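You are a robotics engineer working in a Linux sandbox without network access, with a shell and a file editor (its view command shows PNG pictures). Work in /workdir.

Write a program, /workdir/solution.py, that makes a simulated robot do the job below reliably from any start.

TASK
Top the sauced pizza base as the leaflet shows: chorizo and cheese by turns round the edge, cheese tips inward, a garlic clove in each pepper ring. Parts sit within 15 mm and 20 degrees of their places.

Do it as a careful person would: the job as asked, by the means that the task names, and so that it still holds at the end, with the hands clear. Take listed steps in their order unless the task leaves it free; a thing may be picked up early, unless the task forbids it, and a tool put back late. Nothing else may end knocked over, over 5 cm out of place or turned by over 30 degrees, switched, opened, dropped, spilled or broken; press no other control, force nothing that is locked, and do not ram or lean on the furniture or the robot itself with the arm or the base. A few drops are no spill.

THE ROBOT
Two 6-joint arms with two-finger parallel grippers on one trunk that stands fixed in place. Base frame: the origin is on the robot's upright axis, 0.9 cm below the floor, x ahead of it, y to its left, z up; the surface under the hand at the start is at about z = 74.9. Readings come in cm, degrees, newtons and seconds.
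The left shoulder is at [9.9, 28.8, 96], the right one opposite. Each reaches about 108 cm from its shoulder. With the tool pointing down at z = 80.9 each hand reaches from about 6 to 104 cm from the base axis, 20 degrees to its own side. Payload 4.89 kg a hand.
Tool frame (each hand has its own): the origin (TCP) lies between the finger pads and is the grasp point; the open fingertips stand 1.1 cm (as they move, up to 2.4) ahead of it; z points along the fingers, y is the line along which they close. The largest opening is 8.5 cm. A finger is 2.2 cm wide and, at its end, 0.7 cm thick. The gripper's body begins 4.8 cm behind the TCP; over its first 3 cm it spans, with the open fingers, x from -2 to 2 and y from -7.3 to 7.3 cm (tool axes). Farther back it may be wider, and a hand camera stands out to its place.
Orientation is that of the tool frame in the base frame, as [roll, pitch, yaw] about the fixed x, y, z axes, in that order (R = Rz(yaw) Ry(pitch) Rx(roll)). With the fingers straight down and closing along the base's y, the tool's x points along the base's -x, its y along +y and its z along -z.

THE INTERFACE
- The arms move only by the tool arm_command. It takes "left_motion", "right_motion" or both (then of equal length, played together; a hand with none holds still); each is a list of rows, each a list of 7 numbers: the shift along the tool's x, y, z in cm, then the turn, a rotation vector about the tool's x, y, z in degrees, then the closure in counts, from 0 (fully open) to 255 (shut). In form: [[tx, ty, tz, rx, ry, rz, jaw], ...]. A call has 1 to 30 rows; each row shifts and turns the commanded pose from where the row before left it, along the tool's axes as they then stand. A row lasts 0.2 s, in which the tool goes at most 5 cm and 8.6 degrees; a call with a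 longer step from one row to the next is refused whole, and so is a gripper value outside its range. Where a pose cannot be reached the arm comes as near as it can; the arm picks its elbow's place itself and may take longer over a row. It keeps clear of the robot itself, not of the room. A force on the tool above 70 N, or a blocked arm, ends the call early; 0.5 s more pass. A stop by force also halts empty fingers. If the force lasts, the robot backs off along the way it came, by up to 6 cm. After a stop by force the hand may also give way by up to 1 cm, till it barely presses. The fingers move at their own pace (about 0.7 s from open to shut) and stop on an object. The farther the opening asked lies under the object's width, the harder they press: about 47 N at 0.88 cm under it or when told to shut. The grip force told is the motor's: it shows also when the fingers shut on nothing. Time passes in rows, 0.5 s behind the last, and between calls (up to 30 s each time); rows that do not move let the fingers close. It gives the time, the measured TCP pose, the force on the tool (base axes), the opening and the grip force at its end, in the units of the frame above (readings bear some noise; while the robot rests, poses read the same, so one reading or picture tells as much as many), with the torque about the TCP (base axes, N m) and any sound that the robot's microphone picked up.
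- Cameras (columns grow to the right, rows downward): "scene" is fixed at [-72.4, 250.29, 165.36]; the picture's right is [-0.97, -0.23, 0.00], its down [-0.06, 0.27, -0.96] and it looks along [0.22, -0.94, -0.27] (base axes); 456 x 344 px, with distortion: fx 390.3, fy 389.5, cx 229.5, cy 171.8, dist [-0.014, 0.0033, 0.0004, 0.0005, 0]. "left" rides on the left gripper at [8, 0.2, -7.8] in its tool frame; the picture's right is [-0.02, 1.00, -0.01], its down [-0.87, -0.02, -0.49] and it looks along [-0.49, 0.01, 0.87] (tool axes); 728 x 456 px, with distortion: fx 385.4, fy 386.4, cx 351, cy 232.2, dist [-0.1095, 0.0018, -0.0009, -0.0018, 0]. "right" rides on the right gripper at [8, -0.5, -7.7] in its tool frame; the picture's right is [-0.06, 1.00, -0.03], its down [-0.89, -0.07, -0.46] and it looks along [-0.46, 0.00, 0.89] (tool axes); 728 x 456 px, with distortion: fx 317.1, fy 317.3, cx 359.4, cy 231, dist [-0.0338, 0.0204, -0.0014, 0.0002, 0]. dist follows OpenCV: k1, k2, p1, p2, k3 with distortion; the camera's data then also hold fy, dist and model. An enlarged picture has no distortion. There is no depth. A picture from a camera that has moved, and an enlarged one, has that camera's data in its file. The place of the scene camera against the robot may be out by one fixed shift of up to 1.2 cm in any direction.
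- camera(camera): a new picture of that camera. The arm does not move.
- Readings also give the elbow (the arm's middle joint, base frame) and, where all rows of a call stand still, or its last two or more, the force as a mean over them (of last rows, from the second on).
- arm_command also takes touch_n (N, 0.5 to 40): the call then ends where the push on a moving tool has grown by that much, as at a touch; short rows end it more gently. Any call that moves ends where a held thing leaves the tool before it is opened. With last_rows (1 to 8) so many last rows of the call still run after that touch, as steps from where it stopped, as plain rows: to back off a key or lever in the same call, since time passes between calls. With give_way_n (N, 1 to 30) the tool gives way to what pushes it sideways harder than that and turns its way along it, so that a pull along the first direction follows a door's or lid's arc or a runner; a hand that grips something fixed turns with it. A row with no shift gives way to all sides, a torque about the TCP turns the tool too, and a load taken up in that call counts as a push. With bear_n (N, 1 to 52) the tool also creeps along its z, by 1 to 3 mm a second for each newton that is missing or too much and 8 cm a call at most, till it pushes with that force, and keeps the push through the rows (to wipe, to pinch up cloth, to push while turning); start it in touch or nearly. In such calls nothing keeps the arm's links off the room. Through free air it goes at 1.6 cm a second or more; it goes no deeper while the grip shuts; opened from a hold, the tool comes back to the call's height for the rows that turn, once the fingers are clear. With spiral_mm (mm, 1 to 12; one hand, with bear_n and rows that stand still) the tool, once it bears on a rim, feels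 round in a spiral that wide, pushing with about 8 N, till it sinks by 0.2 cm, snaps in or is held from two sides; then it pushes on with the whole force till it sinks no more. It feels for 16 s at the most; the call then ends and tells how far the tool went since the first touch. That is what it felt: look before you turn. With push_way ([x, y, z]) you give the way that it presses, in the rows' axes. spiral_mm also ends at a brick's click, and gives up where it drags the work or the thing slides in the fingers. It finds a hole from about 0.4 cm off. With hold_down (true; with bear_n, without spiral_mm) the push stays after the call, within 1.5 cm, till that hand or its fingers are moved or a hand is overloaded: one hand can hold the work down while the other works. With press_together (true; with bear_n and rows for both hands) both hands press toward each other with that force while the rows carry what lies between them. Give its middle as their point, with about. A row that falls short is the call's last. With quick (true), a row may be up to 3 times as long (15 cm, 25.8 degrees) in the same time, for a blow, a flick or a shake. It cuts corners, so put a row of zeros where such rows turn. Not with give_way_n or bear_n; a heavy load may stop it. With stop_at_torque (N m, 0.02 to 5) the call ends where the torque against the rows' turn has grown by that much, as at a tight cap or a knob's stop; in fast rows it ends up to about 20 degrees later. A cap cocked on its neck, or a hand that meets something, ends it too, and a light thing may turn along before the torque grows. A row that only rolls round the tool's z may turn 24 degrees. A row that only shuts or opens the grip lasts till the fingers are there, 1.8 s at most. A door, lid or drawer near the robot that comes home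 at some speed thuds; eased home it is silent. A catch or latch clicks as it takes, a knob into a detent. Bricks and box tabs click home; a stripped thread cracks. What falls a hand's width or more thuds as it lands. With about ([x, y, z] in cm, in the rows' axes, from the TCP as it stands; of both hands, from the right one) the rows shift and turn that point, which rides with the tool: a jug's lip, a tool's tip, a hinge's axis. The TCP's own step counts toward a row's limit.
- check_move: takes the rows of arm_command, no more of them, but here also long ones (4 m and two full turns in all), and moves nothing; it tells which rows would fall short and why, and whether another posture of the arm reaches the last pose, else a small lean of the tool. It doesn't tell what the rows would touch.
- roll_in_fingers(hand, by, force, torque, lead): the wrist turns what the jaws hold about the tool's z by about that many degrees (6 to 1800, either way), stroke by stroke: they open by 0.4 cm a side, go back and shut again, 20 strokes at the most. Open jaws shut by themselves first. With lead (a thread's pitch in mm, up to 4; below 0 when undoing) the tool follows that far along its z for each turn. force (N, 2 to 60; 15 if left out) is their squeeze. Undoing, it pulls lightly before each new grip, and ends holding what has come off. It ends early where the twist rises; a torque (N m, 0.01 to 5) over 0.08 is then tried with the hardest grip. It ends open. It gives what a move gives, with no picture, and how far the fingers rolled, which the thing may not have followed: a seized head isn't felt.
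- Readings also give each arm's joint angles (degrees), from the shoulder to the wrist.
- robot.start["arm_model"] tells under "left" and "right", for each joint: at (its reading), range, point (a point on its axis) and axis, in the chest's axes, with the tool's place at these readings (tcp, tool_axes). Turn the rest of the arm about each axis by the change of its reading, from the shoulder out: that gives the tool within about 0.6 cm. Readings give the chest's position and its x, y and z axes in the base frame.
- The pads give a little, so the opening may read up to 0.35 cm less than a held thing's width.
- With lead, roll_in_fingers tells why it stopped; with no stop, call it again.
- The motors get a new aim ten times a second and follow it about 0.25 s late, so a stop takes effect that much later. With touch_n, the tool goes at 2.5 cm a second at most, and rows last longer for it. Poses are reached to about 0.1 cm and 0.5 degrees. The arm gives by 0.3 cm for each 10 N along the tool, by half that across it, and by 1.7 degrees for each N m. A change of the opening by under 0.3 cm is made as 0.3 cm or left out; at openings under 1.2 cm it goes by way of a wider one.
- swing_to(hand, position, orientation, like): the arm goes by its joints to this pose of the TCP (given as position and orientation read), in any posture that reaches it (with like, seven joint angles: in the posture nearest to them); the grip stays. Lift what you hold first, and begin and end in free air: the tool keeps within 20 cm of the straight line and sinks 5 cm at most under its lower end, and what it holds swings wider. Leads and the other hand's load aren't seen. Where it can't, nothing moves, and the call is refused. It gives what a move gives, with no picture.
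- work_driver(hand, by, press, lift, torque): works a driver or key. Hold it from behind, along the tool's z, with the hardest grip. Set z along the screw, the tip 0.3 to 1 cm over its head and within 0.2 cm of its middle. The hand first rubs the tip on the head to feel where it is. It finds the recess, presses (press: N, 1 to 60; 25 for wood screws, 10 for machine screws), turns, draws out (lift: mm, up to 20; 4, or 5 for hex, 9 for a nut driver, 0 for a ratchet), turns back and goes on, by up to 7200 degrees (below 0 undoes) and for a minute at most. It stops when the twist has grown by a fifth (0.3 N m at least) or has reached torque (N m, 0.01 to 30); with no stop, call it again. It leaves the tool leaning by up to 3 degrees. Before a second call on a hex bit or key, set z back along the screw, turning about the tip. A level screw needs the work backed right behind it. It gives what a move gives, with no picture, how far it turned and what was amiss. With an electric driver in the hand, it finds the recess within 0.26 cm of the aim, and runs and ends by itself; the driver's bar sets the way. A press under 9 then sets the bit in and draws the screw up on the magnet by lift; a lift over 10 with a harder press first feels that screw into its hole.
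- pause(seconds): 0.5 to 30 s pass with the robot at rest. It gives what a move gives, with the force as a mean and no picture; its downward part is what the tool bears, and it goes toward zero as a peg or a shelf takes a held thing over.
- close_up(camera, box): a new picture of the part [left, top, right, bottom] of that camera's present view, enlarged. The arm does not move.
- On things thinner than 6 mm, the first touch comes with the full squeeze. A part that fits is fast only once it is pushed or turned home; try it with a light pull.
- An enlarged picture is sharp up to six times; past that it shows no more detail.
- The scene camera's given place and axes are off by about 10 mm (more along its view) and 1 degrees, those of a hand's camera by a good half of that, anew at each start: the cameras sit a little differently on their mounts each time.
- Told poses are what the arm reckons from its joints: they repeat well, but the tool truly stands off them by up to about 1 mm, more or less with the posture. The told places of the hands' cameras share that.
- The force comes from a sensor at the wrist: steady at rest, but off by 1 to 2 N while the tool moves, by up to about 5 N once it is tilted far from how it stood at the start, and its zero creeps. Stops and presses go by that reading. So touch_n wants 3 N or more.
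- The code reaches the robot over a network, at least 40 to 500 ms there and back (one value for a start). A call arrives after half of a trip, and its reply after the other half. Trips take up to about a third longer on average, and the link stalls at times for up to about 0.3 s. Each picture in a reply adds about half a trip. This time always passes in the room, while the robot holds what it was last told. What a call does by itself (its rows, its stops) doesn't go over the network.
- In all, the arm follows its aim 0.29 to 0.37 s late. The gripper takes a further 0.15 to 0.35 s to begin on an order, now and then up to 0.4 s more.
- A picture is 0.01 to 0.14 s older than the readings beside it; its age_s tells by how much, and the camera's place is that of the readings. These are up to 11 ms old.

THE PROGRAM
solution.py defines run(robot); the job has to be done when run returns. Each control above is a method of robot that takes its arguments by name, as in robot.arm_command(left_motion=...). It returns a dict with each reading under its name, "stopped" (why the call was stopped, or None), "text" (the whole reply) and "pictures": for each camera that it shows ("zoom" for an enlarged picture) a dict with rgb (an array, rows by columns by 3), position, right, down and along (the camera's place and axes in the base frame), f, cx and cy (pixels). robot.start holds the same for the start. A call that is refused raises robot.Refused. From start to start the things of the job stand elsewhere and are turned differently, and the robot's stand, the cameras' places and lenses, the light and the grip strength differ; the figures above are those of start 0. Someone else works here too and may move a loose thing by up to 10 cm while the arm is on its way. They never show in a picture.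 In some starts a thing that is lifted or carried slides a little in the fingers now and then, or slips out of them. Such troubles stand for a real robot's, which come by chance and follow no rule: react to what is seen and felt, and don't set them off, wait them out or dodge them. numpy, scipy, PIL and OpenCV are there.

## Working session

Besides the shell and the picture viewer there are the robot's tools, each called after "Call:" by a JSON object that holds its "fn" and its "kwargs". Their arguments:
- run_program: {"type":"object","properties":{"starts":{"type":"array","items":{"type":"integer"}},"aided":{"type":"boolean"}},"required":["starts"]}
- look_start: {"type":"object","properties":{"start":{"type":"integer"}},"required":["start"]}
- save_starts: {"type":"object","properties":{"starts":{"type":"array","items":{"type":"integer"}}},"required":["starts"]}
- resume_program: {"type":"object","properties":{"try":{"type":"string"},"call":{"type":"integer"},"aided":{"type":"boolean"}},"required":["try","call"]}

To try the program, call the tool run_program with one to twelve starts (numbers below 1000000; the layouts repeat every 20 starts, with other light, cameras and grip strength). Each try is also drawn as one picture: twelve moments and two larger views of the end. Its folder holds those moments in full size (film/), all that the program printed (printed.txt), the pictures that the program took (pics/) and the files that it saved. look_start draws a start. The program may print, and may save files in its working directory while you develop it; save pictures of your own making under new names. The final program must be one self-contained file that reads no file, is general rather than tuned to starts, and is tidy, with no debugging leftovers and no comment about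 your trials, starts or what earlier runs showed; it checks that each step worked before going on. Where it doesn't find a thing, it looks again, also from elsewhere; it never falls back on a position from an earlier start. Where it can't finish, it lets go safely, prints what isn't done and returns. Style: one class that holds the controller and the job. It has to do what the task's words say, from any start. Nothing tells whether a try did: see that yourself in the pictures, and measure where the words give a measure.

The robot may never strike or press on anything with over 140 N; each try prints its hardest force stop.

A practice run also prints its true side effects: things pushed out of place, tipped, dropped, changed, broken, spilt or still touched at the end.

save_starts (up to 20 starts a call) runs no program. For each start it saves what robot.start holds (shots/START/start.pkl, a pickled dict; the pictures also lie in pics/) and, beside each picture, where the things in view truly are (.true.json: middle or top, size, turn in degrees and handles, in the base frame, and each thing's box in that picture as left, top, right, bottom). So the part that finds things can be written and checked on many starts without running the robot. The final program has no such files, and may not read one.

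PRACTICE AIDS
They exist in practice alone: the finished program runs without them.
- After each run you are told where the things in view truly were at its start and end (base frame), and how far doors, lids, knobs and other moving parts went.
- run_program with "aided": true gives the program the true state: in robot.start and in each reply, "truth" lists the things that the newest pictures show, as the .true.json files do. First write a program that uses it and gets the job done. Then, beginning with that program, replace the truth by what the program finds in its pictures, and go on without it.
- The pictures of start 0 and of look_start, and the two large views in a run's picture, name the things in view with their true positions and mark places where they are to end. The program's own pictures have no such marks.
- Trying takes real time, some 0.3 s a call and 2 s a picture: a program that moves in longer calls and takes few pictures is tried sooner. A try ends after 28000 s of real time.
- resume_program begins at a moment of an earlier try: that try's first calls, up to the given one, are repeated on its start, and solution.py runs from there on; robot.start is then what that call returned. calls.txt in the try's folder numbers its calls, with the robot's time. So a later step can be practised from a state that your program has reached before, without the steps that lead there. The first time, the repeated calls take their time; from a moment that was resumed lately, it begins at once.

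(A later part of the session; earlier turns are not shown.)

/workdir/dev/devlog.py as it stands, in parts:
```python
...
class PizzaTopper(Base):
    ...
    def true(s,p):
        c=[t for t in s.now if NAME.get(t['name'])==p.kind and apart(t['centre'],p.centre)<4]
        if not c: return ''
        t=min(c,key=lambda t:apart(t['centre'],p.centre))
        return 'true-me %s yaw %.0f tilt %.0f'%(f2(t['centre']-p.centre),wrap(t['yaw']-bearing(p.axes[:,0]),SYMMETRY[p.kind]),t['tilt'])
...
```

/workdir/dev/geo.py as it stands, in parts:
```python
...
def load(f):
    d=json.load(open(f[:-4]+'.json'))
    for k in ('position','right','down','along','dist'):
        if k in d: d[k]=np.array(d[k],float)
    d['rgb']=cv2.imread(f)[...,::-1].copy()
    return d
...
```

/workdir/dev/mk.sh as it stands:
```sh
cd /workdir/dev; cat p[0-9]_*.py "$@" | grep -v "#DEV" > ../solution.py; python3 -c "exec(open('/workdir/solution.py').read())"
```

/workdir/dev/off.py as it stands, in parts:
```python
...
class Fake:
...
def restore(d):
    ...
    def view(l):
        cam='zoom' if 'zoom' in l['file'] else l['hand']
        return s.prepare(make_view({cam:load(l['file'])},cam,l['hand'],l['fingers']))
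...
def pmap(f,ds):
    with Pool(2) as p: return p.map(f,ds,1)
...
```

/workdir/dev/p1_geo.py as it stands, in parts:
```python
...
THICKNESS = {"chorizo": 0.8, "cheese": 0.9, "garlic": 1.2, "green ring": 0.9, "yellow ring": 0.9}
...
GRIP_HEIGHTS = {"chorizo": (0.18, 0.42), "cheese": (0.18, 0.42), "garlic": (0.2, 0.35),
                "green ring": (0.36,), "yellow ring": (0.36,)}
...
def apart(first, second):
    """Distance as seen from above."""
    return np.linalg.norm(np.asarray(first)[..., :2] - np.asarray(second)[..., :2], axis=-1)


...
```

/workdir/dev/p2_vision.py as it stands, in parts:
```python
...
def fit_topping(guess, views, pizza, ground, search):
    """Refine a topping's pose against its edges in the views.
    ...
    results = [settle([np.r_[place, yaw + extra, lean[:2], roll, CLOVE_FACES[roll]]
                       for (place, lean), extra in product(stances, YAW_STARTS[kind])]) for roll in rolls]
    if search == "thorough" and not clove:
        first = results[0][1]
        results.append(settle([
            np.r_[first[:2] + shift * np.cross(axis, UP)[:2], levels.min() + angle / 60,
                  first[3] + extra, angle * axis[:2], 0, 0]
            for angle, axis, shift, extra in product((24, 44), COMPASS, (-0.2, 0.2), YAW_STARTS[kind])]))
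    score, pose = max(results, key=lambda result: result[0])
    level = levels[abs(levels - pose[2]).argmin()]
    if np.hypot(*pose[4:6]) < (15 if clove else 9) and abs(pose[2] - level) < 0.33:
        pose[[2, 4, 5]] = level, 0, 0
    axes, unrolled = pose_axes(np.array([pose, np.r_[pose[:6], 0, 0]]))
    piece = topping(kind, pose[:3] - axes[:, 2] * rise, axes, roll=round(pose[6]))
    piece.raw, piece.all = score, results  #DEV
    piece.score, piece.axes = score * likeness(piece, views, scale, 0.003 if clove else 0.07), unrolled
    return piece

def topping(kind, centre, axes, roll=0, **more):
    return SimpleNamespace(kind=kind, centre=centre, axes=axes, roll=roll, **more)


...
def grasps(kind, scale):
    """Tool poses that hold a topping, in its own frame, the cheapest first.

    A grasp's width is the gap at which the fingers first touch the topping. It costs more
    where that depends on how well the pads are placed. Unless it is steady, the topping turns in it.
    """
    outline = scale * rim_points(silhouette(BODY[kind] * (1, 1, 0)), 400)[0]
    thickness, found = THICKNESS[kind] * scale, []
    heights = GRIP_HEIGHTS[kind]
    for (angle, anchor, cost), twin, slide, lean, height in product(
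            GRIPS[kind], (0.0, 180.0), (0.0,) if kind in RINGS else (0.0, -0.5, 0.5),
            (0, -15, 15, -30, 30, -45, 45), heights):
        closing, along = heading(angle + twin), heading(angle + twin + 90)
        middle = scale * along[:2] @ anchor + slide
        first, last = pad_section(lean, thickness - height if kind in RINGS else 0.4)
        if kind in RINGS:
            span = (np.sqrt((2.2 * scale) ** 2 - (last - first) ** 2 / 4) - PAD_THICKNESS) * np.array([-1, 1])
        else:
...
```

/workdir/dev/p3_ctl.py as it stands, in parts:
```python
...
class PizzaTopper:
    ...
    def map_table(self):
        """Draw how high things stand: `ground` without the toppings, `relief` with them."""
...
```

```bash
cd /workdir/dev && cat p4_job.py; cat devlog.py; cat t33.py
```

```text
    def fit(self, guess, views, search):
        return fit_topping(guess, views, self.pizza, self.ground, search)

    def examine(self, guess):
        """Measure a topping and its loose neighbours from near by; None where it isn't there."""
        hand = max(SIDE, key=lambda hand: SIDE[hand] * guess.centre[1] + 16 * (hand not in self.parked))
        views = self.look_twice(hand, guess.centre)
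        if not views:
            return None
        for index, other in enumerate(self.loose):
            if all(sample(view, body_points(other, self.pizza.scale)[None])[1].all() for view in views):
                self.loose[index] = self.fit(other, views, "thorough")
        piece = self.fit(guess, views, "thorough")
        taken = any(overlap(piece, other, self.pizza.scale) for other in self.laid())
        return piece if piece.score > SURE and not taken else None

    def still_there(self, hand, piece):
        """Whether a topping lies as measured; a doubt that a second measuring has settled doesn't count."""
        if any(matches(piece, earlier, 0.25) for earlier in self.doubted):
            return True
        seen = self.fit(piece, [self.look(hand, piece.centre)], "level")
        if seen.score > SEEN and matches(seen, piece, 0.45):
            return True
        self.doubted.append(piece)
        return False

    # ------------------------------------------------------------ picking and placing

    def rate_hold(self, hand, pose, width):
        """The cost of holding something at this tool pose, and the free room beside the fingers."""
        lean = tilt(pose[1])
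        if lean > 55 or not (self.reaches(hand, *pose) and self.reaches(hand, *above(pose))):
            return np.inf, 0
        cost = (lean / 14) ** 2 + 0.03 * self.posture(hand, *pose).roll
        for room, price in ROOM_COSTS:
            depth = self.hand_intrusion(hand, pose, width + room, room / 2)
            if depth < 0:
                return cost + price, room
        return (cost + 120 + 100 * depth if depth < 1.3 else np.inf), room

    def plan(self, piece, goals):
        """The cheapest hand and grasp that take the topping to one of the goals, or None."""
        best, lowest = None, np.inf
        for grasp, hand in product(grasps(piece.kind, self.pizza.scale), SIDE):
            if grasp.cost >= lowest:
                break
            pick = (piece.centre + piece.axes @ grasp.position, piece.axes @ grasp.axes)
            cost, pick_room = self.rate_hold(hand, pick, grasp.width)
            cost += grasp.cost + 5 * (hand in self.parked) + max(0, -15 - SIDE[hand] * piece.centre[1])
            cost += 40 * sum(apart(position, pick[0]) < 2 and abs(axes[:, 1] @ pick[1][:, 1]) > 0.93
                             for position, axes in self.failed_grasps)
            for goal in goals:
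                if cost + goal.cost < lowest and (grasp.steady or not goal.place):
                    put = (goal.centre + goal.axes @ grasp.position, goal.axes @ grasp.axes)
                    put_cost, put_room = self.rate_hold(hand, put, grasp.width)
                    if cost + goal.cost + put_cost < lowest:
                        lowest = cost + goal.cost + put_cost
                        best = SimpleNamespace(hand=hand, grasp=grasp, goal=goal, cost=lowest,
                                               pick=pick, pick_room=pick_room, put=put, put_room=put_room)
        return best

    def misses(self, piece):
        return sum(apart(position, piece.centre) < 2.5 for position, _ in self.failed_grasps)

    def holds(self, plan):
        """Whether the hand has the topping: a firm one by feel, a soft one also by sight."""
        hand, grasp, kind = plan.hand, plan.grasp, plan.goal.kind
        felt = self.reading[f"{hand}_grasp_force"] > (0.55 if kind in FIRM else 1.0)
        if felt or kind in FIRM:
            return felt
        position, axes = self.pose(hand)
        axes = axes @ grasp.axes.T
        held = topping(kind, position - axes @ grasp.position, axes)
        return self.fit(held, [self.look(hand, held.centre, 3.5)], "level").score > SEEN

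    def grip(self, piece, plan):
        """Close the fingers gently, a little tighter after each miss; on a firm topping, till they feel it."""
        hand = plan.hand
        self.set_gap(hand, plan.grasp.width - SQUEEZE[piece.kind] * (1 + 0.2 * min(self.misses(piece), 2)))
        for _ in range(8):
            if piece.kind in FIRM and self.reading[f"{hand}_grasp_force"] < 1.2:
                self.set_gap(hand, self.reading[f"{hand}_finger_gap"] - 0.08, run_up=0.4)

    def pick_up(self, piece, plan):
        """Take the topping and lift it; False where it has moved or the grasp missed."""
        hand, room = plan.hand, max(plan.pick_room, 0.45) + 0.05 * (self.misses(piece) % 2)
        self.gap[hand] = loose_gap(plan.grasp, room + 1.0)
        if self.travel(hand, above(plan.pick)):
            if not self.still_there(hand, piece):
                return False
            self.set_gap(hand, loose_gap(plan.grasp, room))
            if self.lower(hand, plan.pick) < 0.3:
                self.grip(piece, plan)
                self.holding = plan
            self.lift(hand)
            if self.holding and self.holds(plan):
                return True
            if self.holding:
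                self.put_down(plan, plan.pick, room)
        self.failed_grasps.append(plan.pick)
        return False

    def let_go(self, room):
        self.set_gap(self.holding.hand, loose_gap(self.holding.grasp, np.clip(0.6 * room, 0.25, 0.7)))
        self.holding = None

    def put_down(self, plan, pose, room):
        """Lower what the hand holds to the pose, or onto what stops it earlier, and let go."""
        hand = plan.hand
        if self.lower(hand, pose) > 0.1:
            position, axes = self.pose(hand)
            self.follow(hand, [(position + 0.1 * UP, axes)] * 2)
        self.let_go(room)
        self.lift(hand)

    def carry(self, plan, pose):
        """Bring what the hand holds over the pose; False where it slipped out or didn't get there."""
        for _ in range(3):
            if self.travel(plan.hand, above(pose)):
                return True
            if not self.holds(plan):
                self.let_go(1.0)
                break
        return False

    def overturned(self, piece):
        return piece.roll != 0 and self.rolls < MOST_ROLLS

    def roll_over(self, piece):
        """Roll a clove onto its proper face under the fingertips; False where it has no room for that."""
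        scale, gap = self.pizza.scale, 0.3
        foot = np.r_[piece.centre[:2], height_at(self.ground, piece.centre)]
        way = np.sign(piece.roll) * heading(bearing(piece.axes[:, 0]) + 90)
        arc = way * ROLLING_RADIUS * scale * np.radians(min(abs(piece.roll), 150))
        height = scale * np.ptp(CLOVE @ turn((piece.roll, 0, 0))[2])
        start = foot + UP * (height + 0.2 + fingertip(gap)) - arc / 2
        if np.ptp(height_at(self.relief, foot + arc / 2 + np.linspace(0, 3, 7)[:, None, None] * COMPASS)) > 0.1:
            return False
        for hand, twin in product(sorted(SIDE, key=self.parked.__contains__), (0, 180)):
            axes = tool_axes(wrap(bearing(way), 180) + twin)
            first, last = (start, axes), (start + 2 * arc, axes)
            if all(self.rate_hold(hand, pose, gap)[0] < 30 for pose in (first, last)):
                self.gap[hand] = gap
                self.rolls += 1
                if self.travel(hand, above(first)) and self.lower(hand, first) < 0.4:
                    self.follow(hand, [self.pose(hand)] * 10, bear_n=4)
                    here = self.pose(hand)
                    self.follow(hand, self.line(hand, here, (here[0] + 2 * arc, axes), 0.11), bear_n=4)
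                    piece.centre = piece.centre + arc
                self.lift(hand)
                return True
        return False

    # ------------------------------------------------------------ the job

    def as_drawn(self, place, inset=0.0, spin=0):
        """The place's topping as the leaflet has it, but set in toward the middle and turned by so much."""
        yaw = self.pizza.yaw + place.angle
        offset = (place.radius - inset) * heading(yaw) + UP * THICKNESS[place.kind] / 2
        return topping(place.kind, self.pizza.centre + self.pizza.scale * offset, turn(UP * (yaw + spin)),
                       place=place, cost=0)

    def goal(self, place, spin):
        """Where to lay the place's topping; a clove goes in the middle of its ring."""
        goal = self.as_drawn(place, INSET[place.kind], spin)
        for ring in self.places:
            if place.kind == "garlic" and ring.kind in RINGS and ring.angle == place.angle and ring.piece:
                goal.centre = np.r_[ring.piece.centre[:2], goal.centre[2] + CLOVE_DROP]
        return goal

    def open_places(self, kind):
        return [place for place in self.places if place.kind == kind and not place.piece]

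    def plan_transfer(self, piece):
        """A plan to lay the topping in an open place, or on a free spot from where that is easier."""
        kind = piece.kind
        goals = [self.goal(place, spin) for place in self.open_places(kind) for spin in range(0, 360, SYMMETRY[kind])]
        direct = None if self.overturned(piece) else self.plan(piece, goals)
        spot = self.free_spot(self.spots_before_pan())
        if spot is None or direct and direct.cost < REGRASP_COST + 15:
            return direct
        rests = []
        for yaw in range(0, SYMMETRY[kind], 60):
            rest = topping(kind, spot + UP * THICKNESS[kind] * self.pizza.scale / 2, turn(UP * yaw),
                           piece.roll, place=None)
            onward = self.plan(rest, goals)
            if onward:
                rest.cost = REGRASP_COST + onward.cost
                rests.append(rest)
        return self.plan(piece, rests + ([direct.goal] if direct else []))

    def book(self, piece):
        """Enter a topping in the open place that it fills; False where it fills none."""
        for place in self.open_places(piece.kind):
            if matches(piece, self.as_drawn(place), PLACE_TOLERANCE) and not self.overturned(piece):
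                place.piece = piece
                return True
        return False

    def check_topping(self, guess, views):
        """See how a topping lies, and book it to its place or with the loose ones; False where it is gone."""
        piece = self.fit(guess, views, "level")
        if piece.score < SURE or not self.book(piece):
            piece = self.examine(piece if piece.score > SURE else guess)
            if piece and not self.book(piece):
                self.loose.append(piece)
        self.map_table()
        return piece is not None

    def deliver(self, piece, plan):
        """Lay what the hand holds at its goal, or back if the base has moved; False where it got lost."""
        hand, goal, radius = plan.hand, plan.goal, SAUCE_RADIUS * self.pizza.scale
        if self.carry(plan, plan.put) and (
                not goal.place or sauce_in_place(self.look(hand), self.pizza.centre, radius, 0.7)):
            self.put_down(plan, plan.put, plan.put_room)
            self.set_gap(hand, loose_gap(plan.grasp, 3.0))
            return self.check_topping(goal, [self.look(hand, goal.centre)])
        if self.holding and self.carry(plan, plan.pick):
            self.put_down(plan, plan.pick, plan.pick_room)
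            self.loose.append(piece)
            self.inspect()
            return True
        if self.holding:
            raise RuntimeError("the arm is blocked")
        return False

    def transfer(self, piece):
        """Take a topping toward its place; whatever goes wrong, the model shows what is left to do."""
        self.map_table()
        if self.overturned(piece) and self.roll_over(piece):
            self.loose.append(piece)
            return
        plan = self.plan_transfer(piece)
        if plan is None:
            self.failed_grasps.append((piece.centre, np.zeros((3, 3))))
        if plan is None or not self.pick_up(piece, plan):
            self.loose.append(piece)
        elif not self.deliver(piece, plan):
            self.failed_grasps.append(plan.pick)
            self.inspect()
            self.search()

    def search(self):
        """Look the whole table over again, from other places than the last time."""
        self.searches += 1
        self.take_stock(self.sweep(SWEEP_SHIFTS[self.searches % len(SWEEP_SHIFTS)]))

    def next_topping(self, kind):
        """Take a topping of this kind off the list of loose ones and measure it; None if none is left."""
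        def rank(piece):
            on_pan = piece.score > SURE and apart(piece.centre, self.pizza.centre) < PAN_RADIUS * self.pizza.scale
            return piece.score + on_pan - 0.05 * self.misses(piece)

        def could_be(piece):
            return piece.kind == kind or piece.score < SURE and {piece.kind, kind} == {"cheese", "garlic"}

        for _ in range(4):
            guess = max(filter(could_be, self.loose), key=rank, default=None)
            if guess is None:
                break
            self.loose = [piece for piece in self.loose if piece is not guess]
            piece = self.examine(topping(kind, guess.centre, guess.axes))
            if piece:
                return piece
            self.mistaken.append(guess)
            if guess.score > 1.5 * SURE:
                break
        return None

    def lay(self, kind):
        """Fill the places of one of the leaflet's steps."""
        fruitless = 0
        for _ in range(8 + 3 * len(self.open_places(kind))):
            if not self.open_places(kind) or fruitless > len(SWEEP_SHIFTS):
                break
            piece = self.next_topping(kind)
            fruitless = 0 if piece else fruitless + 1
            if piece is None:
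                self.search()
            elif not self.book(piece):
                self.transfer(piece)
            self.map_table()

    def inspect(self):
        """Measure the base and all that lies on it again."""
        views = self.locate_pizza()
        for place in self.places:
            if place.piece:
                piece, place.piece = place.piece, None
                self.check_topping(piece, views)

    def work(self):
        for hand in SIDE:
            self.park(hand)
        self.survey()
        self.read_leaflet()
        self.locate_pizza()
        for kind in self.order + 2 * self.order:
            if self.open_places(kind):
                self.lay(kind)
                self.inspect()

    def finish(self):
        """Set down what is still held, clear the hands and tell what isn't done."""
        if self.holding:
            position, axes = self.pose(self.holding.hand)
            self.put_down(self.holding, (np.r_[position[:2], self.table + 2], axes), 1.0)
        for hand in SIDE:
            self.park(hand)
        missing = [place.kind for place in self.places if not place.piece]
        if missing or not self.places:
            print("Not done; still to be laid:", ", ".join(missing) or "all toppings")
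        else:
            print("The pizza is topped as the leaflet shows.")


def run(robot):
    topper = PizzaTopper(robot)
    try:
        topper.work()
    except (RuntimeError, robot.Refused) as trouble:
        print("Stopped:", trouble)
    topper.finish()


import pickle, time, traceback
NAME={'chorizo slice':'chorizo','sheep cheese piece':'cheese','garlic clove':'garlic','green pepper ring':'green ring','yellow pepper ring':'yellow ring'}
LIMIT=1000
Base=PizzaTopper
def f1(a): return '('+' '.join('%.1f'%x for x in a)+')'
def f2(a): return '('+' '.join('%.2f'%x for x in a)+')'
def tl(axes): return np.degrees(np.arccos(np.clip(abs(axes[2,2]),0,1)))
class PizzaTopper(Base):
    def __init__(s, robot):
        s.T=[]; s.log=[]; s.tag='survey'; s.t0=time.time(); s.now=[]; s.out=open('log.txt','w'); s.n=0; s.ev=[]; s.maxgrip=0; s.maxf=0; s.fits=[]
        class Wrap:
            start=robot.start; Refused=robot.Refused
            def __getattr__(w,n):
                def f(**k):
                    r=getattr(robot,n)(**k); s.n+=1; s.note(r)
                    if s.n==LIMIT: raise RuntimeError('call limit')
                    if 'bear_n' in k: s.say('  bear',f2(r['left_position']),f1(r['left_force']),f2(r['right_position']),f1(r['right_force']))
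                    if n=='arm_command':
                        s.maxgrip=max(s.maxgrip,r['left_grasp_force'],r['right_grasp_force']); s.maxf=max(s.maxf,*(np.linalg.norm(r[h+'_force']) for h in SIDE))
                        if r['stopped']: s.say('  STOP',r['stopped'][:140])
                    return r
                return f
        super().__init__(Wrap()); s.note(robot.start)
    def say(s,*a): print(f'[{s.n}/{len(s.log)}]',*a,file=s.out,flush=True)
    def event(s,*a): s.say('!!',*a); s.ev.append(f'{a[0]}@{s.n}')
    def note(s,r):
        s.now=r.get('truth') or []
        for t in s.now:
            if not any(u['name']==t['name'] and np.linalg.norm(np.subtract(u['centre'],t['centre']))<.5 for u in s.T): s.T.append(dict(t,seen=len(s.log)))
    def true(s,p):
        c=[t for t in s.now if NAME.get(t['name'])==p.kind and apart(t['centre'],p.centre)<4]
        if not c: return ''
        t=min(c,key=lambda t:apart(t['centre'],p.centre))
        return 'true-me %s yaw %.0f tilt %.0f'%(f2(t['centre']-p.centre),wrap(t['yaw']-bearing(p.axes[:,0]),SYMMETRY[p.kind]),t['tilt'])
    def look(s,hand,target=None,radius=4.5):
        v=super().look(hand,target,radius); v.index=len(s.log)
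        s.log.append(dict(hand=hand,tag=s.tag,fingers=v.fingers,P=None if target is None else list(target),truth=s.now,n=s.n)); return v
    def travel(s,hand,goal):
        ok=super().travel(hand,goal)
        if not ok and not s.reading['stopped']: s.event('short',hand,f1(goal[0]),f1(s.pose(hand)[0]),s.reading[hand+'_joint angles'],s.reading['text'][-260:].replace('\n',' '))
        return ok
    def fit(s,g,views,search):
        p=super().fit(g,views,search); s.fits.append((SimpleNamespace(kind=g.kind,centre=g.centre.copy(),axes=g.axes.copy()),[v.index for v in views],search,SimpleNamespace(**vars(p))))
        s.say('  fit',search,len(views),p.kind,f1(p.centre),'d',f2(p.centre-g.centre),'yaw %.0f (%.0f) tilt %.0f score %.2f'%(bearing(p.axes[:,0]),wrap(bearing(p.axes[:,0])-bearing(g.axes[:,0]),SYMMETRY[p.kind]),tl(p.axes),p.score),'roll %.0f'%p.roll if p.kind=='garlic' else '',s.true(p)); return p
    def examine(s,g):
        p=super().examine(g)
        if p is None: s.event('notthere',g.kind,f1(g.centre))
        return p
    def plan_transfer(s,piece):
        t=time.process_time(); p=super().plan_transfer(piece)
        if p is None: s.event('noplan',piece.kind,f1(piece.centre)); return p
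        s.say('PLAN',piece.kind,p.hand,'to',p.goal.place.angle if p.goal.place else 'REST','cost %.0f grasp %.0f dir %.0f w %.2f rooms %.2f %.2f leans %.0f %.0f t %.1f'%(p.cost,p.grasp.cost,bearing(p.grasp.axes[:,1])%180,p.grasp.width,p.pick_room,p.put_room,tl(p.pick[1]),tl(p.put[1]),time.process_time()-t))
        if not p.goal.place: s.ev.append(f'rest@{s.n}')
        return p
    def set_gap(s,hand,gap,run_up=0.):
        t=s.reading['clock']; super().set_gap(hand,gap,run_up)
        s.say('  gap ask %.2f got %.2f F %.1f dt %.1f'%(gap,s.reading[hand+'_finger_gap'],s.grip_force(hand),s.reading['clock']-t))
    def grip_force(s,hand): return s.reading[hand+'_grasp_force']
    def holds(s,plan):
        ok=super().holds(plan); s.say('  holds',ok,'F %.1f'%s.grip_force(plan.hand))
        if not ok: s.event('lost',plan.goal.kind,f1(s.pose(plan.hand)[0]))
        return ok
    def still_there(s,hand,piece):
        ok=super().still_there(hand,piece)
        if not ok: s.event('doubt',piece.kind)
        return ok
    def roll_over(s,piece):
        ok=super().roll_over(piece); s.event('roll',ok); return ok
    def lower(s,hand,goal):
        left=super().lower(hand,goal)
        if abs(left)>.08 or s.reading['stopped']: s.say('  lower left %.2f'%left,f1(s.reading[hand+'_force']))
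        if left>.25 and s.places: s.event('touch')
        return left
    def check_topping(s,g,views):
        n=len(s.laid()); r=super().check_topping(g,views)
        if len(s.laid())==n and getattr(g,'place',1): s.event('off',g.kind)
        return r
    def take_stock(s,views):
        super().take_stock(views); s.say('STOCK',' '.join('%s(%.0f,%.0f)%.2f'%(p.kind[:3],*p.centre[:2],p.score) for p in s.loose))
    def search(s): s.event('search'); super().search()
    def inspect(s):
        s.say('INSPECT'); super().inspect()
    def locate_pizza(s):
        c=s.pizza.centre; v=super().locate_pizza(); s.say('PIZZA',f2(s.pizza.centre),s.pizza.yaw,'k %.3f table %.2f'%(s.pizza.scale,s.table))
        if apart(c,s.pizza.centre)>.4: s.event('panmoved')
        return v
    def work(s):
        try:
            super().work()
            s.tag='final'; s.final=s.locate_pizza()
            k=s.pizza.scale; g=level_grid((-16,-16,16,16),0,14)[::-1,::-1].transpose(1,0,2)*k@turn(UP*s.pizza.yaw).T+s.pizza.centre+UP*.8
            cv2.imwrite('top.png',sample(s.final[0],g)[0][...,::-1].astype(np.uint8))
            if s.now:
                worst=[]
                for pl in s.places:
                    yaw=s.pizza.yaw+pl.angle; c=s.pizza.centre+k*pl.radius*heading(yaw)
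                    m=[t for t in s.now if NAME.get(t['name'])==pl.kind and apart(t['centre'],c)<3]
                    if not m: m=[t for t in s.T if NAME.get(t['name'])==pl.kind and apart(t['centre'],c)<3][-1:]
                    worst.append((apart(m[0]['centre'],c),abs(wrap(m[0]['yaw']-yaw,SYMMETRY[pl.kind]))*(pl.kind!='chorizo'),m[0]['tilt']) if m else (9,0,0))
                print('TRUE worst',f2(np.max(worst,axis=0)))
        except Exception: s.say(traceback.format_exc()); raise
        finally:
            pickle.dump(dict(T=s.T,log=s.log,fits=s.fits,**{n:getattr(s,n) for n in ('camera_error','grey','table','pizza','leaflet','boards','loose','places','order','drawn_crust')}),open('data.pkl','wb'))
            print('grip %.1f force %.1f real %.0fs'%(s.maxgrip,s.maxf,time.time()-s.t0),' '.join(s.ev[:30]))
from off import *
run,i=sys.argv[1].split(':'); i=int(i)
s=restore('/workdir/runs/'+run); s.map_table(); k=s.pizza.scale
f=[f for f in s.fits if i in f[1] and f[3].kind=='garlic'][-1]; p=f[3]; V=[s.view(s.log[j]) for j in f[1]]
tr=[t for t in s.log[i]['truth'] if 'garlic' in t['name'] and apart(t['centre'],p.centre)<2]; print(tr)
st=list(zip(*[line_maps(v,p.centre,(.14,.07,.03)) for v in V]))
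def sc(maps,P): 
    ax=np.float32(pose_axes(P)); return np.mean([clove_support(k,P,ax,*e) for e in maps],axis=0)
R=[]
for roll in range(-180,180,20):
    P=[np.r_[p.centre,yawof(p)+e,0,0,roll,0] for e in (0,180)]
    for maps,sh in zip(st,(1,.6,.25)): P,S=climb(partial(sc,maps),P,np.r_[.2,.2,.2,10,0,0,3,8]*sh,14,shrink=.87)
    R.append((S[0],P[0])); print(roll,'%.2f'%S[0],P[0])
b=max(R,key=lambda r:r[0])[1]; q=topping('garlic',b[:3],pose_axes(b[None])[0])
ims=[]
for v in V:
    c=project(v,p.centre); h=int(2.2*v.focal[0]/np.linalg.norm(v.eye-p.centre))
    ims+=[cv2.getRectSubPix(v.rgb.astype(np.uint8),(2*h,2*h),tuple(map(float,c))),draw(v,p,k,2.2),draw(v,q,k,2.2)]
save('t.png',sheet([cv2.resize(x,(400,400),interpolation=cv2.INTER_CUBIC) for x in ims],3,400,400))
```

```bash
cd /workdir/dev && cat off.py; ls ../shots | tr '\n' ' '; cat > t34.py <<'E'
import pickle,glob,collections,numpy as np,json
C=collections.defaultdict(list)
for f in sorted(glob.glob('/workdir/runs/*/data.pkl')):
    try: d=pickle.load(open(f,'rb'))
    except Exception as e: continue
    if not isinstance(d,dict) or 'T' not in d: continue
    for t in d['T']:
        if 'garlic' in t['name'] and t.get('tilt',0)>20: C[round(t['tilt'])].append((f.split('/')[3],t.get('seen'),np.round(t['centre'],1).tolist()))
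for k in sorted(C): print(k,len(C[k]),C[k][-3:])
E
python3 t34.py | cut -c1-260
```

```text
import sys,time,json,glob,pickle
from geo import load,loadrun,sheet,save
exec(''.join(open(f).read() for f in sorted(glob.glob('/workdir/dev/p[0-9]_*.py'))))
np.set_printoptions(precision=2,suppress=True,linewidth=200)
NAME={'chorizo slice':'chorizo','sheep cheese piece':'cheese','garlic clove':'garlic','green pepper ring':'green ring','yellow pepper ring':'yellow ring'}
def yawof(p): return bearing(p.axes[:,0])
def tiltof(p): return np.degrees(np.arccos(np.clip(p.axes[2,2],-1,1)))
def yerr(p,t): return 0 if p.kind=='chorizo' else wrap(yawof(p)-t['yaw'],90 if p.kind in RINGS else 360)
class Fake:
    def __init__(s,n): s.start=pickle.load(open(f'/workdir/shots/{n%20}/start.pkl','rb'))
def restore(d):
    D=pickle.load(open(d+'/data.pkl','rb'))
    s=PizzaTopper(Fake(int(d.split('start')[-1])))
    for k,v in D.items(): setattr(s,k,v)
    fs=[f for f in sorted(glob.glob(d+'/pics/*.png'),key=lambda f:int(f.split('/')[-1].split('_')[0])) if '/000_' not in f]
    assert 0<=len(fs)-len(s.log)<2,(len(fs),len(s.log))
    for f,l in zip(fs,s.log): l['file']=f
    def view(l):
        cam='zoom' if 'zoom' in l['file'] else l['hand']
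        return s.prepare(make_view({cam:load(l['file'])},cam,l['hand'],l['fingers']))
    s.view=view
    if 'zoom' not in s.grey or not s.grey['zoom'].any():
        s.grey['zoom']=np.zeros(3); loose,s.loose=s.loose,[]; places,s.places=s.places,[]; s.map_table(); s.loose=loose; s.places=places
        L=[l for l in s.log if 'zoom' in l['file'] and l.get('P') is not None and apart(l['P'],s.pizza.centre)<1][:2]
        s.grey['zoom'][:]=s.grey['right']; s.balance([view(l) for l in L])
    return s
def put(s,hand,pose):
    s.reading=dict(s.reading); s.reading[hand+'_position']=pose[0]; s.reading[hand+'_orientation']=Rotation.from_matrix(pose[1]).as_euler('xyz',degrees=True)
def pieces(s): return [t for t in s.T if t['name'] in NAME]
def alltruth(s,d):
    "add pieces known from the saved start of the same layout"
    n=int(d.split('start')[-1])%20
    for f in glob.glob(f'/workdir/shots/{n}/pics/*.true.json'):
        J=json.load(open(f)); J=J if isinstance(J,list) else J.get('things',J)
        base=min(t['foot_top_z'][0] for t in J if t['tilt']==0) if J else 0
        for t in J:
            if not any(u['name']==t['name'] and apart(u['centre'],t['centre'])<1.5 for u in s.T): s.T.append(dict(t,other=True))
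from multiprocessing import Pool
cv2.setNumThreads(1)
def pmap(f,ds):
    with Pool(2) as p: return p.map(f,ds,1)
RUNS=sorted(glob.glob('/workdir/runs/00[78]_*'))
def near(s,t): return [s.view(l) for l in s.log if l['tag']=='near' and apart(l['P'],t['centre'])<.1]
def draw(v,p,k,r=4.,col=(0,0,255),im=None):
    im=v.rgb.astype(np.uint8) if im is None else im
    r_=getattr(p,'roll',0); ax=p.axes@turn((0,CLOVE_FACES.get(r_,0),0))@turn((r_,0,0)); mid=p.centre+ax[:,2]*EDGE_HEIGHT[p.kind]*k
    if p.kind=='garlic': parts=[mid+rims(p.kind,k,ax[None],(v.eye-mid)[None])[0][0]]
    else: b=body_points(p,k); n=len(b)//2; parts=[b[:n],b[n:]]
    for part in parts: cv2.polylines(im,[(project(v,part)*16).astype(np.int32)],True,col,1,cv2.LINE_AA,4)
    c=project(v,p.centre); h=int(r*v.focal[0]/np.linalg.norm(v.eye-p.centre))
    return cv2.getRectSubPix(im,(2*h,2*h),tuple(map(float,c)))
def setgrey(s):
    s.loose=[]; s.places=[]; s.map_table()
    grid=level_grid((40,-55,100,55),s.table,.5); bare=height_at(s.ground,grid)<s.table+.1
    for h in SIDE:
        c=[sample(s.view(l),grid) for l in s.log[:12] if l['hand']==h]
        s.grey[h]=np.median(np.vstack([log_colour(a)[b&bare] for a,b in c]),axis=0)

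Q={}
0 1 10 11 12 13 14 15 16 17 18 19 2 3 4 5 6 7 8 9 43 1 [('018_start1', 92, [53.7, -23.2, 75.3])]
83 6 [('019_start2', 128, [66.7, -4.3, 75.3]), ('019_start2', 146, [65.2, -3.6, 75.3]), ('019_start2', 274, [64.7, -3.4, 75.3])]
84 7 [('019_start1', 85, [91.8, 37.4, 78.8]), ('019_start1', 85, [54.0, -23.8, 78.5]), ('019_start1', 85, [54.0, -23.8, 74.3])]
95 1 [('018_start2', 102, [49.7, -5.4, 74.0])]
100 1 [('019_start2', 146, [66.9, -4.1, 75.9])]
105 3 [('031_start121', 391, [92.0, 38.3, 78.7]), ('031_start121', 391, [52.9, -6.1, 78.6]), ('031_start121', 391, [52.9, -6.1, 74.3])]
107 2 [('009_start3', 102, [45.0, 6.2, 74.3]), ('009_start3', 108, [45.1, 5.6, 74.3])]
108 1 [('031_start121', 0, [92.0, 38.2, 74.2])]
109 1 [('018_start1', 148, [53.6, -20.6, 74.3])]
167 1 [('018_start1', 128, [53.8, -21.6, 74.2])]
168 1 [('008_start101', 0, [92.9, 38.2, 74.2])]
```

```bash
cd /workdir/dev && cat lg.sh; sh lg.sh 031_start121 395 440 170 70
```

```text
# usage: lg.sh run from to [width]
awk -F'[][/]' -v a=$2 -v b=$3 '$2>=a && $2<=b' /workdir/runs/$1/log.txt | sed 's/  */ /g' | cut -c1-${4:-190} | head -${5:-60}
[403/169] STOCK che(81,-26)0.78 che(92,-26)0.75 che(87,-45)0.71 cho(82,33)0.69 cho(52,6)0.69 che(50,-15)0.68 cho(56,-8)0.68 cho(81,15)0.68 che(82,-54)0.67 cho(51,25)0.66 
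[403/169] INSPECT
[407/171] PIZZA (77.80 -4.62 74.86) -23.0 k 0.994 table 73.60
[407/171] fit level 2 green ring (81.9 -6.3 75.3) d (-0.03 0.00 0.00) yaw -20 (6) tilt 0 score 0.68 true-me (0.12 0.03 -0.01) yaw -3 tilt 0
[407/171] fit level 2 garlic (81.8 -6.3 75.5) d (0.17 -0.12 0.00) yaw -23 (-0) tilt 0 score 0.57 roll 0 true-me (0.11 -0.04 -0.05) yaw 0 tilt 0
[407/171] fit level 2 yellow ring (79.6 -0.5 75.3) d (0.05 -0.00 0.00) yaw -28 (1) tilt 0 score 0.69 true-me (0.05 0.02 -0.01) yaw 1 tilt 0
[407/171] fit level 2 garlic (79.6 -0.5 75.5) d (-0.01 0.13 0.00) yaw 70 (2) tilt 0 score 0.59 roll 0 true-me (0.14 -0.00 -0.05) yaw -1 tilt 0
[407/171] fit level 2 green ring (73.7 -2.9 75.3) d (0.03 0.00 0.00) yaw -25 (-1) tilt 0 score 0.67 true-me (0.07 0.01 -0.01) yaw 0 tilt 0
[407/171] fit level 2 garlic (73.8 -2.8 75.5) d (0.12 -0.08 0.00) yaw 158 (1) tilt 0 score 0.59 roll 0 true-me (0.10 0.03 -0.05) yaw -1 tilt 0
[407/171] fit level 2 yellow ring (76.2 -8.6 75.3) d (0.02 0.00 0.00) yaw 159 (-1) tilt 0 score 0.70 true-me (0.02 0.00 -0.01) yaw -1 tilt 0
[412/173] fit thorough 2 chorizo (82.1 32.7 75.2) d (0.04 0.09 0.00) yaw 19 (-0) tilt 0 score 0.68 true-me (0.07 -0.06 0.11) yaw -5 tilt 0
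[412/173] PLAN chorizo left to 180.0 cost 0 grasp 0 dir 75 w 3.64 rooms 1.30 1.30 leans 0 0 t 0.6
[414/174] fit level 1 chorizo (82.1 32.6 75.2) d (0.02 -0.02 0.00) yaw 25 (6) tilt 0 score 0.72 true-me (0.05 -0.05 0.11) yaw 4 tilt 0
[415/174] gap ask 4.94 got 4.91 F 0.1 dt 2.3
[417/174] gap ask 3.57 got 3.60 F 0.0 dt 1.8
[419/175] fit level 1 chorizo (80.4 32.5 79.7) d (-1.70 -0.27 0.00) yaw 38 (4) tilt 0 score 0.20 true-me (1.70 0.33 -4.38) yaw 7 tilt 0
[419/175] holds False F 0.0
[419/175] !! lost chorizo (82.1 32.7 81.8)
[420/175] STOP stopped in row 18 (left hand): the force on the tool changed by as much as was asked; the commanded pose now lies on the row's line, as far 
[420/175] lower left 0.59 (0.0 -0.2 -0.4)
[420/175] !! touch
[422/175] gap ask 4.34 got 4.32 F 0.1 dt 1.9
[427/177] fit thorough 2 chorizo (52.1 5.9 74.0) d (0.10 0.01 0.00) yaw 6 (-7) tilt 0 score 0.66 true-me (0.03 -0.06 0.01) yaw 0 tilt 0
[427/177] PLAN chorizo left to 180.0 cost 0 grasp 0 dir 60 w 3.64 rooms 1.30 1.30 leans 0 0 t 0.4
[429/178] fit level 1 chorizo (52.1 5.8 74.0) d (0.02 -0.01 0.00) yaw 2 (-4) tilt 0 score 0.69 true-me (0.01 -0.05 0.01) yaw 4 tilt 0
[430/178] gap ask 4.94 got 5.01 F 0.2 dt 2.4
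[432/178] gap ask 3.57 got 3.64 F 0.6 dt 1.7
[433/178] holds True F 1.4
[437/179] gap ask 4.34 got 4.32 F 0.0 dt 1.8
[439/179] gap ask 6.64 got 6.60 F 0.1 dt 1.7
[440/180] fit level 1 chorizo (68.2 -0.6 75.3) d (-0.06 -0.05 0.00) yaw 5 (-2) tilt 0 score 0.44 true-me (0.08 -0.08 -0.06) yaw 3 tilt 0
```

```bash
cd /workdir/dev && cat > t35.py <<'E'
import glob,json,numpy as np,sys
for d in sorted(glob.glob('/workdir/shots/*'),key=lambda d:int(d.split('/')[-1])):
    T={}
    for f in glob.glob(d+'/pics/*.true.json'):
        J=json.load(open(f)); J=J if isinstance(J,list) else J.get('things',J)
        for t in J: T[(t['name'],tuple(np.round(t['centre'],0)))]=t
    print(d.split('/')[-1],sum('garlic' in k[0] for k in T),[(t['name'][:7],t['tilt'],t['centre'][:2]) for t in T.values() if t['tilt']>8 and 'leaf' not in t['name']])
E
python3 t35.py | cut -c1-220
```

```text
0 3 [('sheep c', 23, [54.8, -22.4]), ('sheep c', 26, [54.2, -32.1])]
1 2 [('garlic ', 83, [91.6, 37.4])]
2 2 []
3 2 []
4 2 []
5 2 [('chorizo', 30, [85.8, 40.9])]
6 0 []
7 2 [('sheep c', 37, [76.9, -40.6]), ('green p', 14, [61.2, 45.6])]
8 2 []
9 1 []
10 2 [('sheep c', 38, [67.1, -52.0])]
11 1 [('chorizo', 21, [68.0, 11.6])]
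12 2 [('chorizo', 23, [80.5, 24.0])]
13 3 []
14 2 [('sheep c', 27, [71.6, -51.9])]
15 2 []
16 2 []
17 2 []
18 2 [('sheep c', 48, [82.2, -37.4]), ('green p', 25, [71.0, 44.9])]
19 2 []
```

Call:
{"fn": "save_starts", "kwargs": {"starts": [5001,5021,5041,5061,5081,5101,5121,5141,5161,5181,5201,5221,5241,5261,5281,5301]}}

```text
shots/5001: start.pkl, pics/000_scene.true.json, pics/000_right.true.json, pics/000_left.true.json
shots/5021: start.pkl, pics/000_scene.true.json, pics/000_right.true.json, pics/000_left.true.json
shots/5041: start.pkl, pics/000_scene.true.json, pics/000_right.true.json, pics/000_left.true.json
shots/5061: start.pkl, pics/000_scene.true.json, pics/000_right.true.json, pics/000_left.true.json
shots/5081: start.pkl, pics/000_scene.true.json, pics/000_right.true.json, pics/000_left.true.json
shots/5101: start.pkl, pics/000_scene.true.json, pics/000_right.true.json, pics/000_left.true.json
shots/5121: start.pkl, pics/000_scene.true.json, pics/000_right.true.json, pics/000_left.true.json
shots/5141: start.pkl, pics/000_scene.true.json, pics/000_right.true.json, pics/000_left.true.json
shots/5161: start.pkl, pics/000_scene.true.json, pics/000_right.true.json, pics/000_left.true.json
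shots/5181: start.pkl, pics/000_scene.true.json, pics/000_right.true.json, pics/000_left.true.json
shots/5201: start.pkl, pics/000_scene.true.json, pics/000_right.true.json, pics/000_left.true.json
shots/5221: start.pkl, pics/000_scene.true.json, pics/000_right.true.json, pics/000_left.true.json
shots/5241: start.pkl, pics/000_scene.true.json, pics/000_right.true.json, pics/000_left.true.json
shots/5261: start.pkl, pics/000_scene.true.json, pics/000_right.true.json, pics/000_left.true.json
shots/5281: start.pkl, pics/000_scene.true.json, pics/000_right.true.json, pics/000_left.true.json
shots/5301: start.pkl, pics/000_scene.true.json, pics/000_right.true.json, pics/000_left.true.json
```

```bash
cd /workdir/dev && python3 t35.py | tail -16 | cut -c1-220; python3 - <<'E'
import json,glob
for n in (5001,5021,5041,5061):
  for f in glob.glob(f'/workdir/shots/{n}/pics/*scene.true.json'):
    J=json.load(open(f)); J=J if isinstance(J,list) else J.get('things',J)
    print([t for t in J if 'garl' in t['name'] and t['centre'][0]>88])
E
```

```text
5001 2 [('garlic ', 108, [92.0, 38.2])]
5021 3 [('garlic ', 108, [92.1, 38.2])]
5041 3 [('garlic ', 83, [91.6, 37.3])]
5061 2 [('garlic ', 108, [92.1, 38.3])]
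5081 2 [('garlic ', 83, [91.6, 37.4])]
5101 2 [('garlic ', 168, [93.0, 38.2])]
5121 2 [('garlic ', 108, [92.0, 38.2])]
5141 2 [('garlic ', 83, [91.6, 37.4])]
5161 2 [('garlic ', 83, [91.6, 37.4])]
5181 2 [('garlic ', 83, [91.6, 37.4])]
5201 3 [('garlic ', 168, [93.3, 38.6])]
5221 2 [('garlic ', 83, [91.6, 37.4])]
5241 2 [('garlic ', 96, [91.8, 37.9])]
5261 3 [('garlic ', 83, [91.6, 37.4])]
5281 3 [('garlic ', 84, [92.1, 38.4])]
5301 2 [('garlic ', 168, [93.0, 38.2])]
[{'name': 'garlic clove', 'centre': [92.0, 38.2, 74.2], 'size': [2.6, 1.5, 1.2], 'yaw': 99.0, 'tilt': 108, 'foot_top_z': [72.9, 75.6]}, {'name': 'garlic clove', 'centre': [89.1, -19.6, 74.2], 'size': [2.6, 1.5, 1.2], 'yaw': 175.0, 'tilt': 0, 'foot_top_z': [73.6, 74.8]}]
[{'name': 'garlic clove', 'centre': [92.1, 38.2, 74.2], 'size': [2.6, 1.5, 1.2], 'yaw': 103.0, 'tilt': 108, 'foot_top_z': [72.9, 75.6]}, {'name': 'garlic clove', 'centre': [89.1, -19.6, 74.2], 'size': [2.6, 1.5, 1.2], 'yaw': 175.0, 'tilt': 0, 'foot_top_z': [73.6, 74.8]}, {'name': 'garlic clove', 'centre': [92.7, 32.4, 74.2], 'size': [2.6, 1.5, 1.2], 'yaw': 5.0, 'tilt': 0, 'foot_top_z': [73.6, 74.8]}]
[{'name': 'garlic clove', 'centre': [91.6, 37.3, 74.3], 'size': [2.6, 1.5, 1.2], 'yaw': 99.0, 'tilt': 83, 'foot_top_z': [73.2, 75.5]}, {'name': 'garlic clove', 'centre': [89.1, -19.6, 74.2], 'size': [2.6, 1.5, 1.2], 'yaw': 175.0, 'tilt': 0, 'foot_top_z': [73.6, 74.8]}, {'name': 'garlic clove', 'centre': [92.6, 32.3, 74.2], 'size': [2.6, 1.5, 1.2], 'yaw': 4.0, 'tilt': 0, 'foot_top_z': [73.6, 74.8]}]
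[{'name': 'garlic clove', 'centre': [92.1, 38.3, 74.2], 'size': [2.6, 1.5, 1.2], 'yaw': 102.0, 'tilt': 108, 'foot_top_z': [72.9, 75.6]}, {'name': 'garlic clove', 'centre': [89.1, -19.6, 74.2], 'size': [2.6, 1.5, 1.2], 'yaw': 175.0, 'tilt': 0, 'foot_top_z': [73.6, 74.8]}]
```

```bash
cd /workdir/dev && sed -i 's/^CLOVE_FACES = .*/CLOVE_FACES = {0: 0, 83: -16, 110: 23, -174: -10, -107: 0}/' p2_vision.py && cat > t36.py <<'E'
from off import *
def one(d):
    s=restore(d); s.places=[]; s.loose=[]; s.map_table(); out=[]
    for g,idx,search,p in s.fits:
        if g.kind!='garlic' or len(idx)<2 or search!='thorough': continue
        V=[s.view(s.log[j]) for j in idx]
        q=fit_topping(topping('garlic',g.centre,g.axes),V,s.pizza,s.ground,search)
        tr=[t for t in s.log[idx[-1]]['truth'] if 'garlic' in t['name'] and apart(t['centre'],q.centre)<1.2]
        out.append((d[-12:],idx,round(q.score,2),q.roll,np.array([r[0] for r in q.all]),tr[0]['tilt'] if tr else None))
    return out
R=sum(pmap(one,sorted(glob.glob('/workdir/runs/031_*'))),[])
flat=[r for r in R if r[5]==0]
print(len(flat),'flat; min score',min(r[2] for r in flat),'margins',np.sort([r[4][0]-r[4][1:].max() for r in flat])[:12])
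for r in R:
    if r[5]!=0 or r[3]!=0: print(r)
E
time python3 t36.py | head -50
```

```text
73 flat; min score 0.38 margins [0.04 0.05 0.07 0.09 0.09 0.09 0.1  0.1  0.12 0.12 0.12 0.13]
('031_start121', [65, 66], np.float64(0.38), 110, array([0.24, 0.25, 0.39, 0.26, 0.21]), 108)
('031_start121', [75, 76], np.float64(0.41), 110, array([0.22, 0.25, 0.42, 0.26, 0.19]), 108)
('031_start121', [77, 78], np.float64(0.14), -174, array([0.14, 0.14, 0.15, 0.15, 0.14]), None)
('031_start121', [79, 80], np.float64(0.13), -107, array([0.11, 0.11, 0.11, 0.11, 0.14]), None)
('031_start121', [81, 82], np.float64(0.13), -107, array([0.12, 0.13, 0.13, 0.13, 0.14]), None)
('031_start121', [99, 100], np.float64(0.42), 110, array([0.23, 0.26, 0.42, 0.27, 0.21]), 108)
('031_start121', [101, 102], np.float64(0.12), 83, array([0.11, 0.13, 0.12, 0.11, 0.11]), None)
('031_start121', [103, 104], np.float64(0.14), 110, array([0.13, 0.12, 0.14, 0.12, 0.14]), None)
('031_start121', [121, 122], np.float64(0.1), 0, array([0.1 , 0.09, 0.1 , 0.1 , 0.09]), None)
('031_start121', [123, 124], np.float64(0.15), 83, array([0.16, 0.16, 0.14, 0.13, 0.15]), None)
('031_start121', [125, 126], np.float64(0.14), -107, array([0.12, 0.11, 0.13, 0.12, 0.14]), None)
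('031_start121', [127, 128], np.float64(0.14), -174, array([0.13, 0.13, 0.13, 0.14, 0.13]), None)
('031_start121', [145, 146], np.float64(0.13), 0, array([0.14, 0.13, 0.12, 0.11, 0.12]), None)
('031_start121', [147, 148], np.float64(0.13), -174, array([0.13, 0.13, 0.13, 0.13, 0.13]), None)
('031_start121', [149, 150], np.float64(0.4), 110, array([0.25, 0.26, 0.4 , 0.29, 0.22]), 108)
('031_start121', [149, 150], np.float64(0.13), 0, array([0.13, 0.12, 0.12, 0.12, 0.11]), None)
('031_start121', [151, 152], np.float64(0.4), 110, array([0.22, 0.24, 0.4 , 0.26, 0.19]), 108)
('031_start121', [244, 245], np.float64(0.14), 110, array([0.13, 0.14, 0.15, 0.13, 0.13]), None)
('031_start121', [246, 247], np.float64(0.14), 110, array([0.13, 0.15, 0.15, 0.14, 0.14]), None)
('031_start121', [248, 249], np.float64(0.13), 83, array([0.13, 0.14, 0.13, 0.13, 0.13]), None)
('031_start121', [250, 251], np.float64(0.42), 110, array([0.22, 0.26, 0.42, 0.26, 0.2 ]), 108)
('031_start121', [268, 269], np.float64(0.12), 110, array([0.12, 0.11, 0.12, 0.12, 0.12]), None)
('031_start121', [270, 271], np.float64(0.16), 110, array([0.12, 0.12, 0.17, 0.13, 0.16]), None)
('031_start121', [272, 273], np.float64(0.11), -174, array([0.12, 0.1 , 0.11, 0.12, 0.12]), None)
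('031_start121', [274, 275], np.float64(0.13), 0, array([0.13, 0.12, 0.13, 0.12, 0.12]), None)
('031_start121', [292, 293], np.float64(0.1), 83, array([0.1 , 0.11, 0.1 , 0.1 , 0.1 ]), None)
('031_start121', [294, 295], np.float64(0.16), 110, array([0.15, 0.16, 0.16, 0.15, 0.15]), None)
('031_start121', [296, 297], np.float64(0.11), -174, array([0.11, 0.1 , 0.11, 0.12, 0.1 ]), None)
('031_start121', [298, 299], np.float64(0.11), -107, array([0.11, 0.1 , 0.11, 0.09, 0.12]), None)
('031_start121', [316, 317], np.float64(0.12), 0, array([0.13, 0.13, 0.12, 0.12, 0.12]), None)
('031_start121', [318, 319], np.float64(0.42), 110, array([0.23, 0.28, 0.43, 0.3 , 0.2 ]), 108)
('031_start121', [321, 322], np.float64(0.41), 110, array([0.24, 0.27, 0.41, 0.28, 0.21]), 108)
('031_start121', [339, 340], np.float64(0.11), 110, array([0.12, 0.12, 0.12, 0.12, 0.12]), None)
('031_start121', [341, 342], np.float64(0.12), -107, array([0.11, 0.11, 0.12, 0.11, 0.13]), None)
('031_start121', [343, 344], np.float64(0.15), 110, array([0.14, 0.13, 0.15, 0.13, 0.15]), None)
('031_start121', [345, 346], np.float64(0.12), -107, array([0.11, 0.12, 0.12, 0.12, 0.12]), None)
('031_start121', [363, 364], np.float64(0.11), 110, array([0.11, 0.11, 0.12, 0.12, 0.12]), None)
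('031_start121', [365, 366], np.float64(0.14), 83, array([0.11, 0.14, 0.11, 0.11, 0.11]), None)
('031_start121', [367, 368], np.float64(0.13), 110, array([0.13, 0.12, 0.13, 0.13, 0.13]), None)
('031_start121', [369, 370], np.float64(0.41), 110, array([0.21, 0.29, 0.42, 0.26, 0.22]), 108)
('031_start121', [387, 388], np.float64(0.14), -174, array([0.15, 0.13, 0.13, 0.15, 0.14]), None)
('031_start121', [389, 390], np.float64(0.42), 110, array([0.23, 0.27, 0.42, 0.33, 0.19]), 108)
('031_start121', [392, 393], np.float64(0.4), 110, array([0.21, 0.22, 0.41, 0.25, 0.24]), 108)
('031_start125', [32, 33], np.float64(0.23), -107, array([0.2 , 0.21, 0.23, 0.21, 0.23]), None)
('031_start127', [32, 33], np.float64(0.21), -174, array([0.19, 0.18, 0.21, 0.21, 0.19]), None)
('031_start133', [96, 97], np.float64(0.44), 0, array([0.44, 0.22, 0.23, 0.27, 0.31]), None)
('031_start136', [32, 33], np.float64(0.49), 0, array([0.49, 0.25, 0.22, 0.32, 0.32]), None)
('031_start137', [32, 33], np.float64(0.2), 83, array([0.19, 0.21, 0.2 , 0.19, 0.2 ]), None)
('031_start137', [131, 132], np.float64(0.16), 83, array([0.16, 0.16, 0.15, 0.14, 0.15]), None)
real	0m30.324s
user	0m57.355s
sys	0m0.464s
```

```bash
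cd /workdir/dev && python3 - <<'E'
import re
p='p2_vision.py'; s=open(p).read()
s=s.replace("""    score, pose = max(results, key=lambda result: result[0])
""","""    score, pose = max(results, key=lambda result: result[0] + 0.04 * (result[1][6] == 0))
""")
s=s.replace("""    thickness, found = THICKNESS[kind] * scale, []
    heights = GRIP_HEIGHTS[kind]
""","""    thickness, heights, found = THICKNESS[kind] * scale, GRIP_HEIGHTS[kind], []
""")
open(p,'w').write(s)
E
sh mk.sh devlog.py
```

```text
(no output)
```

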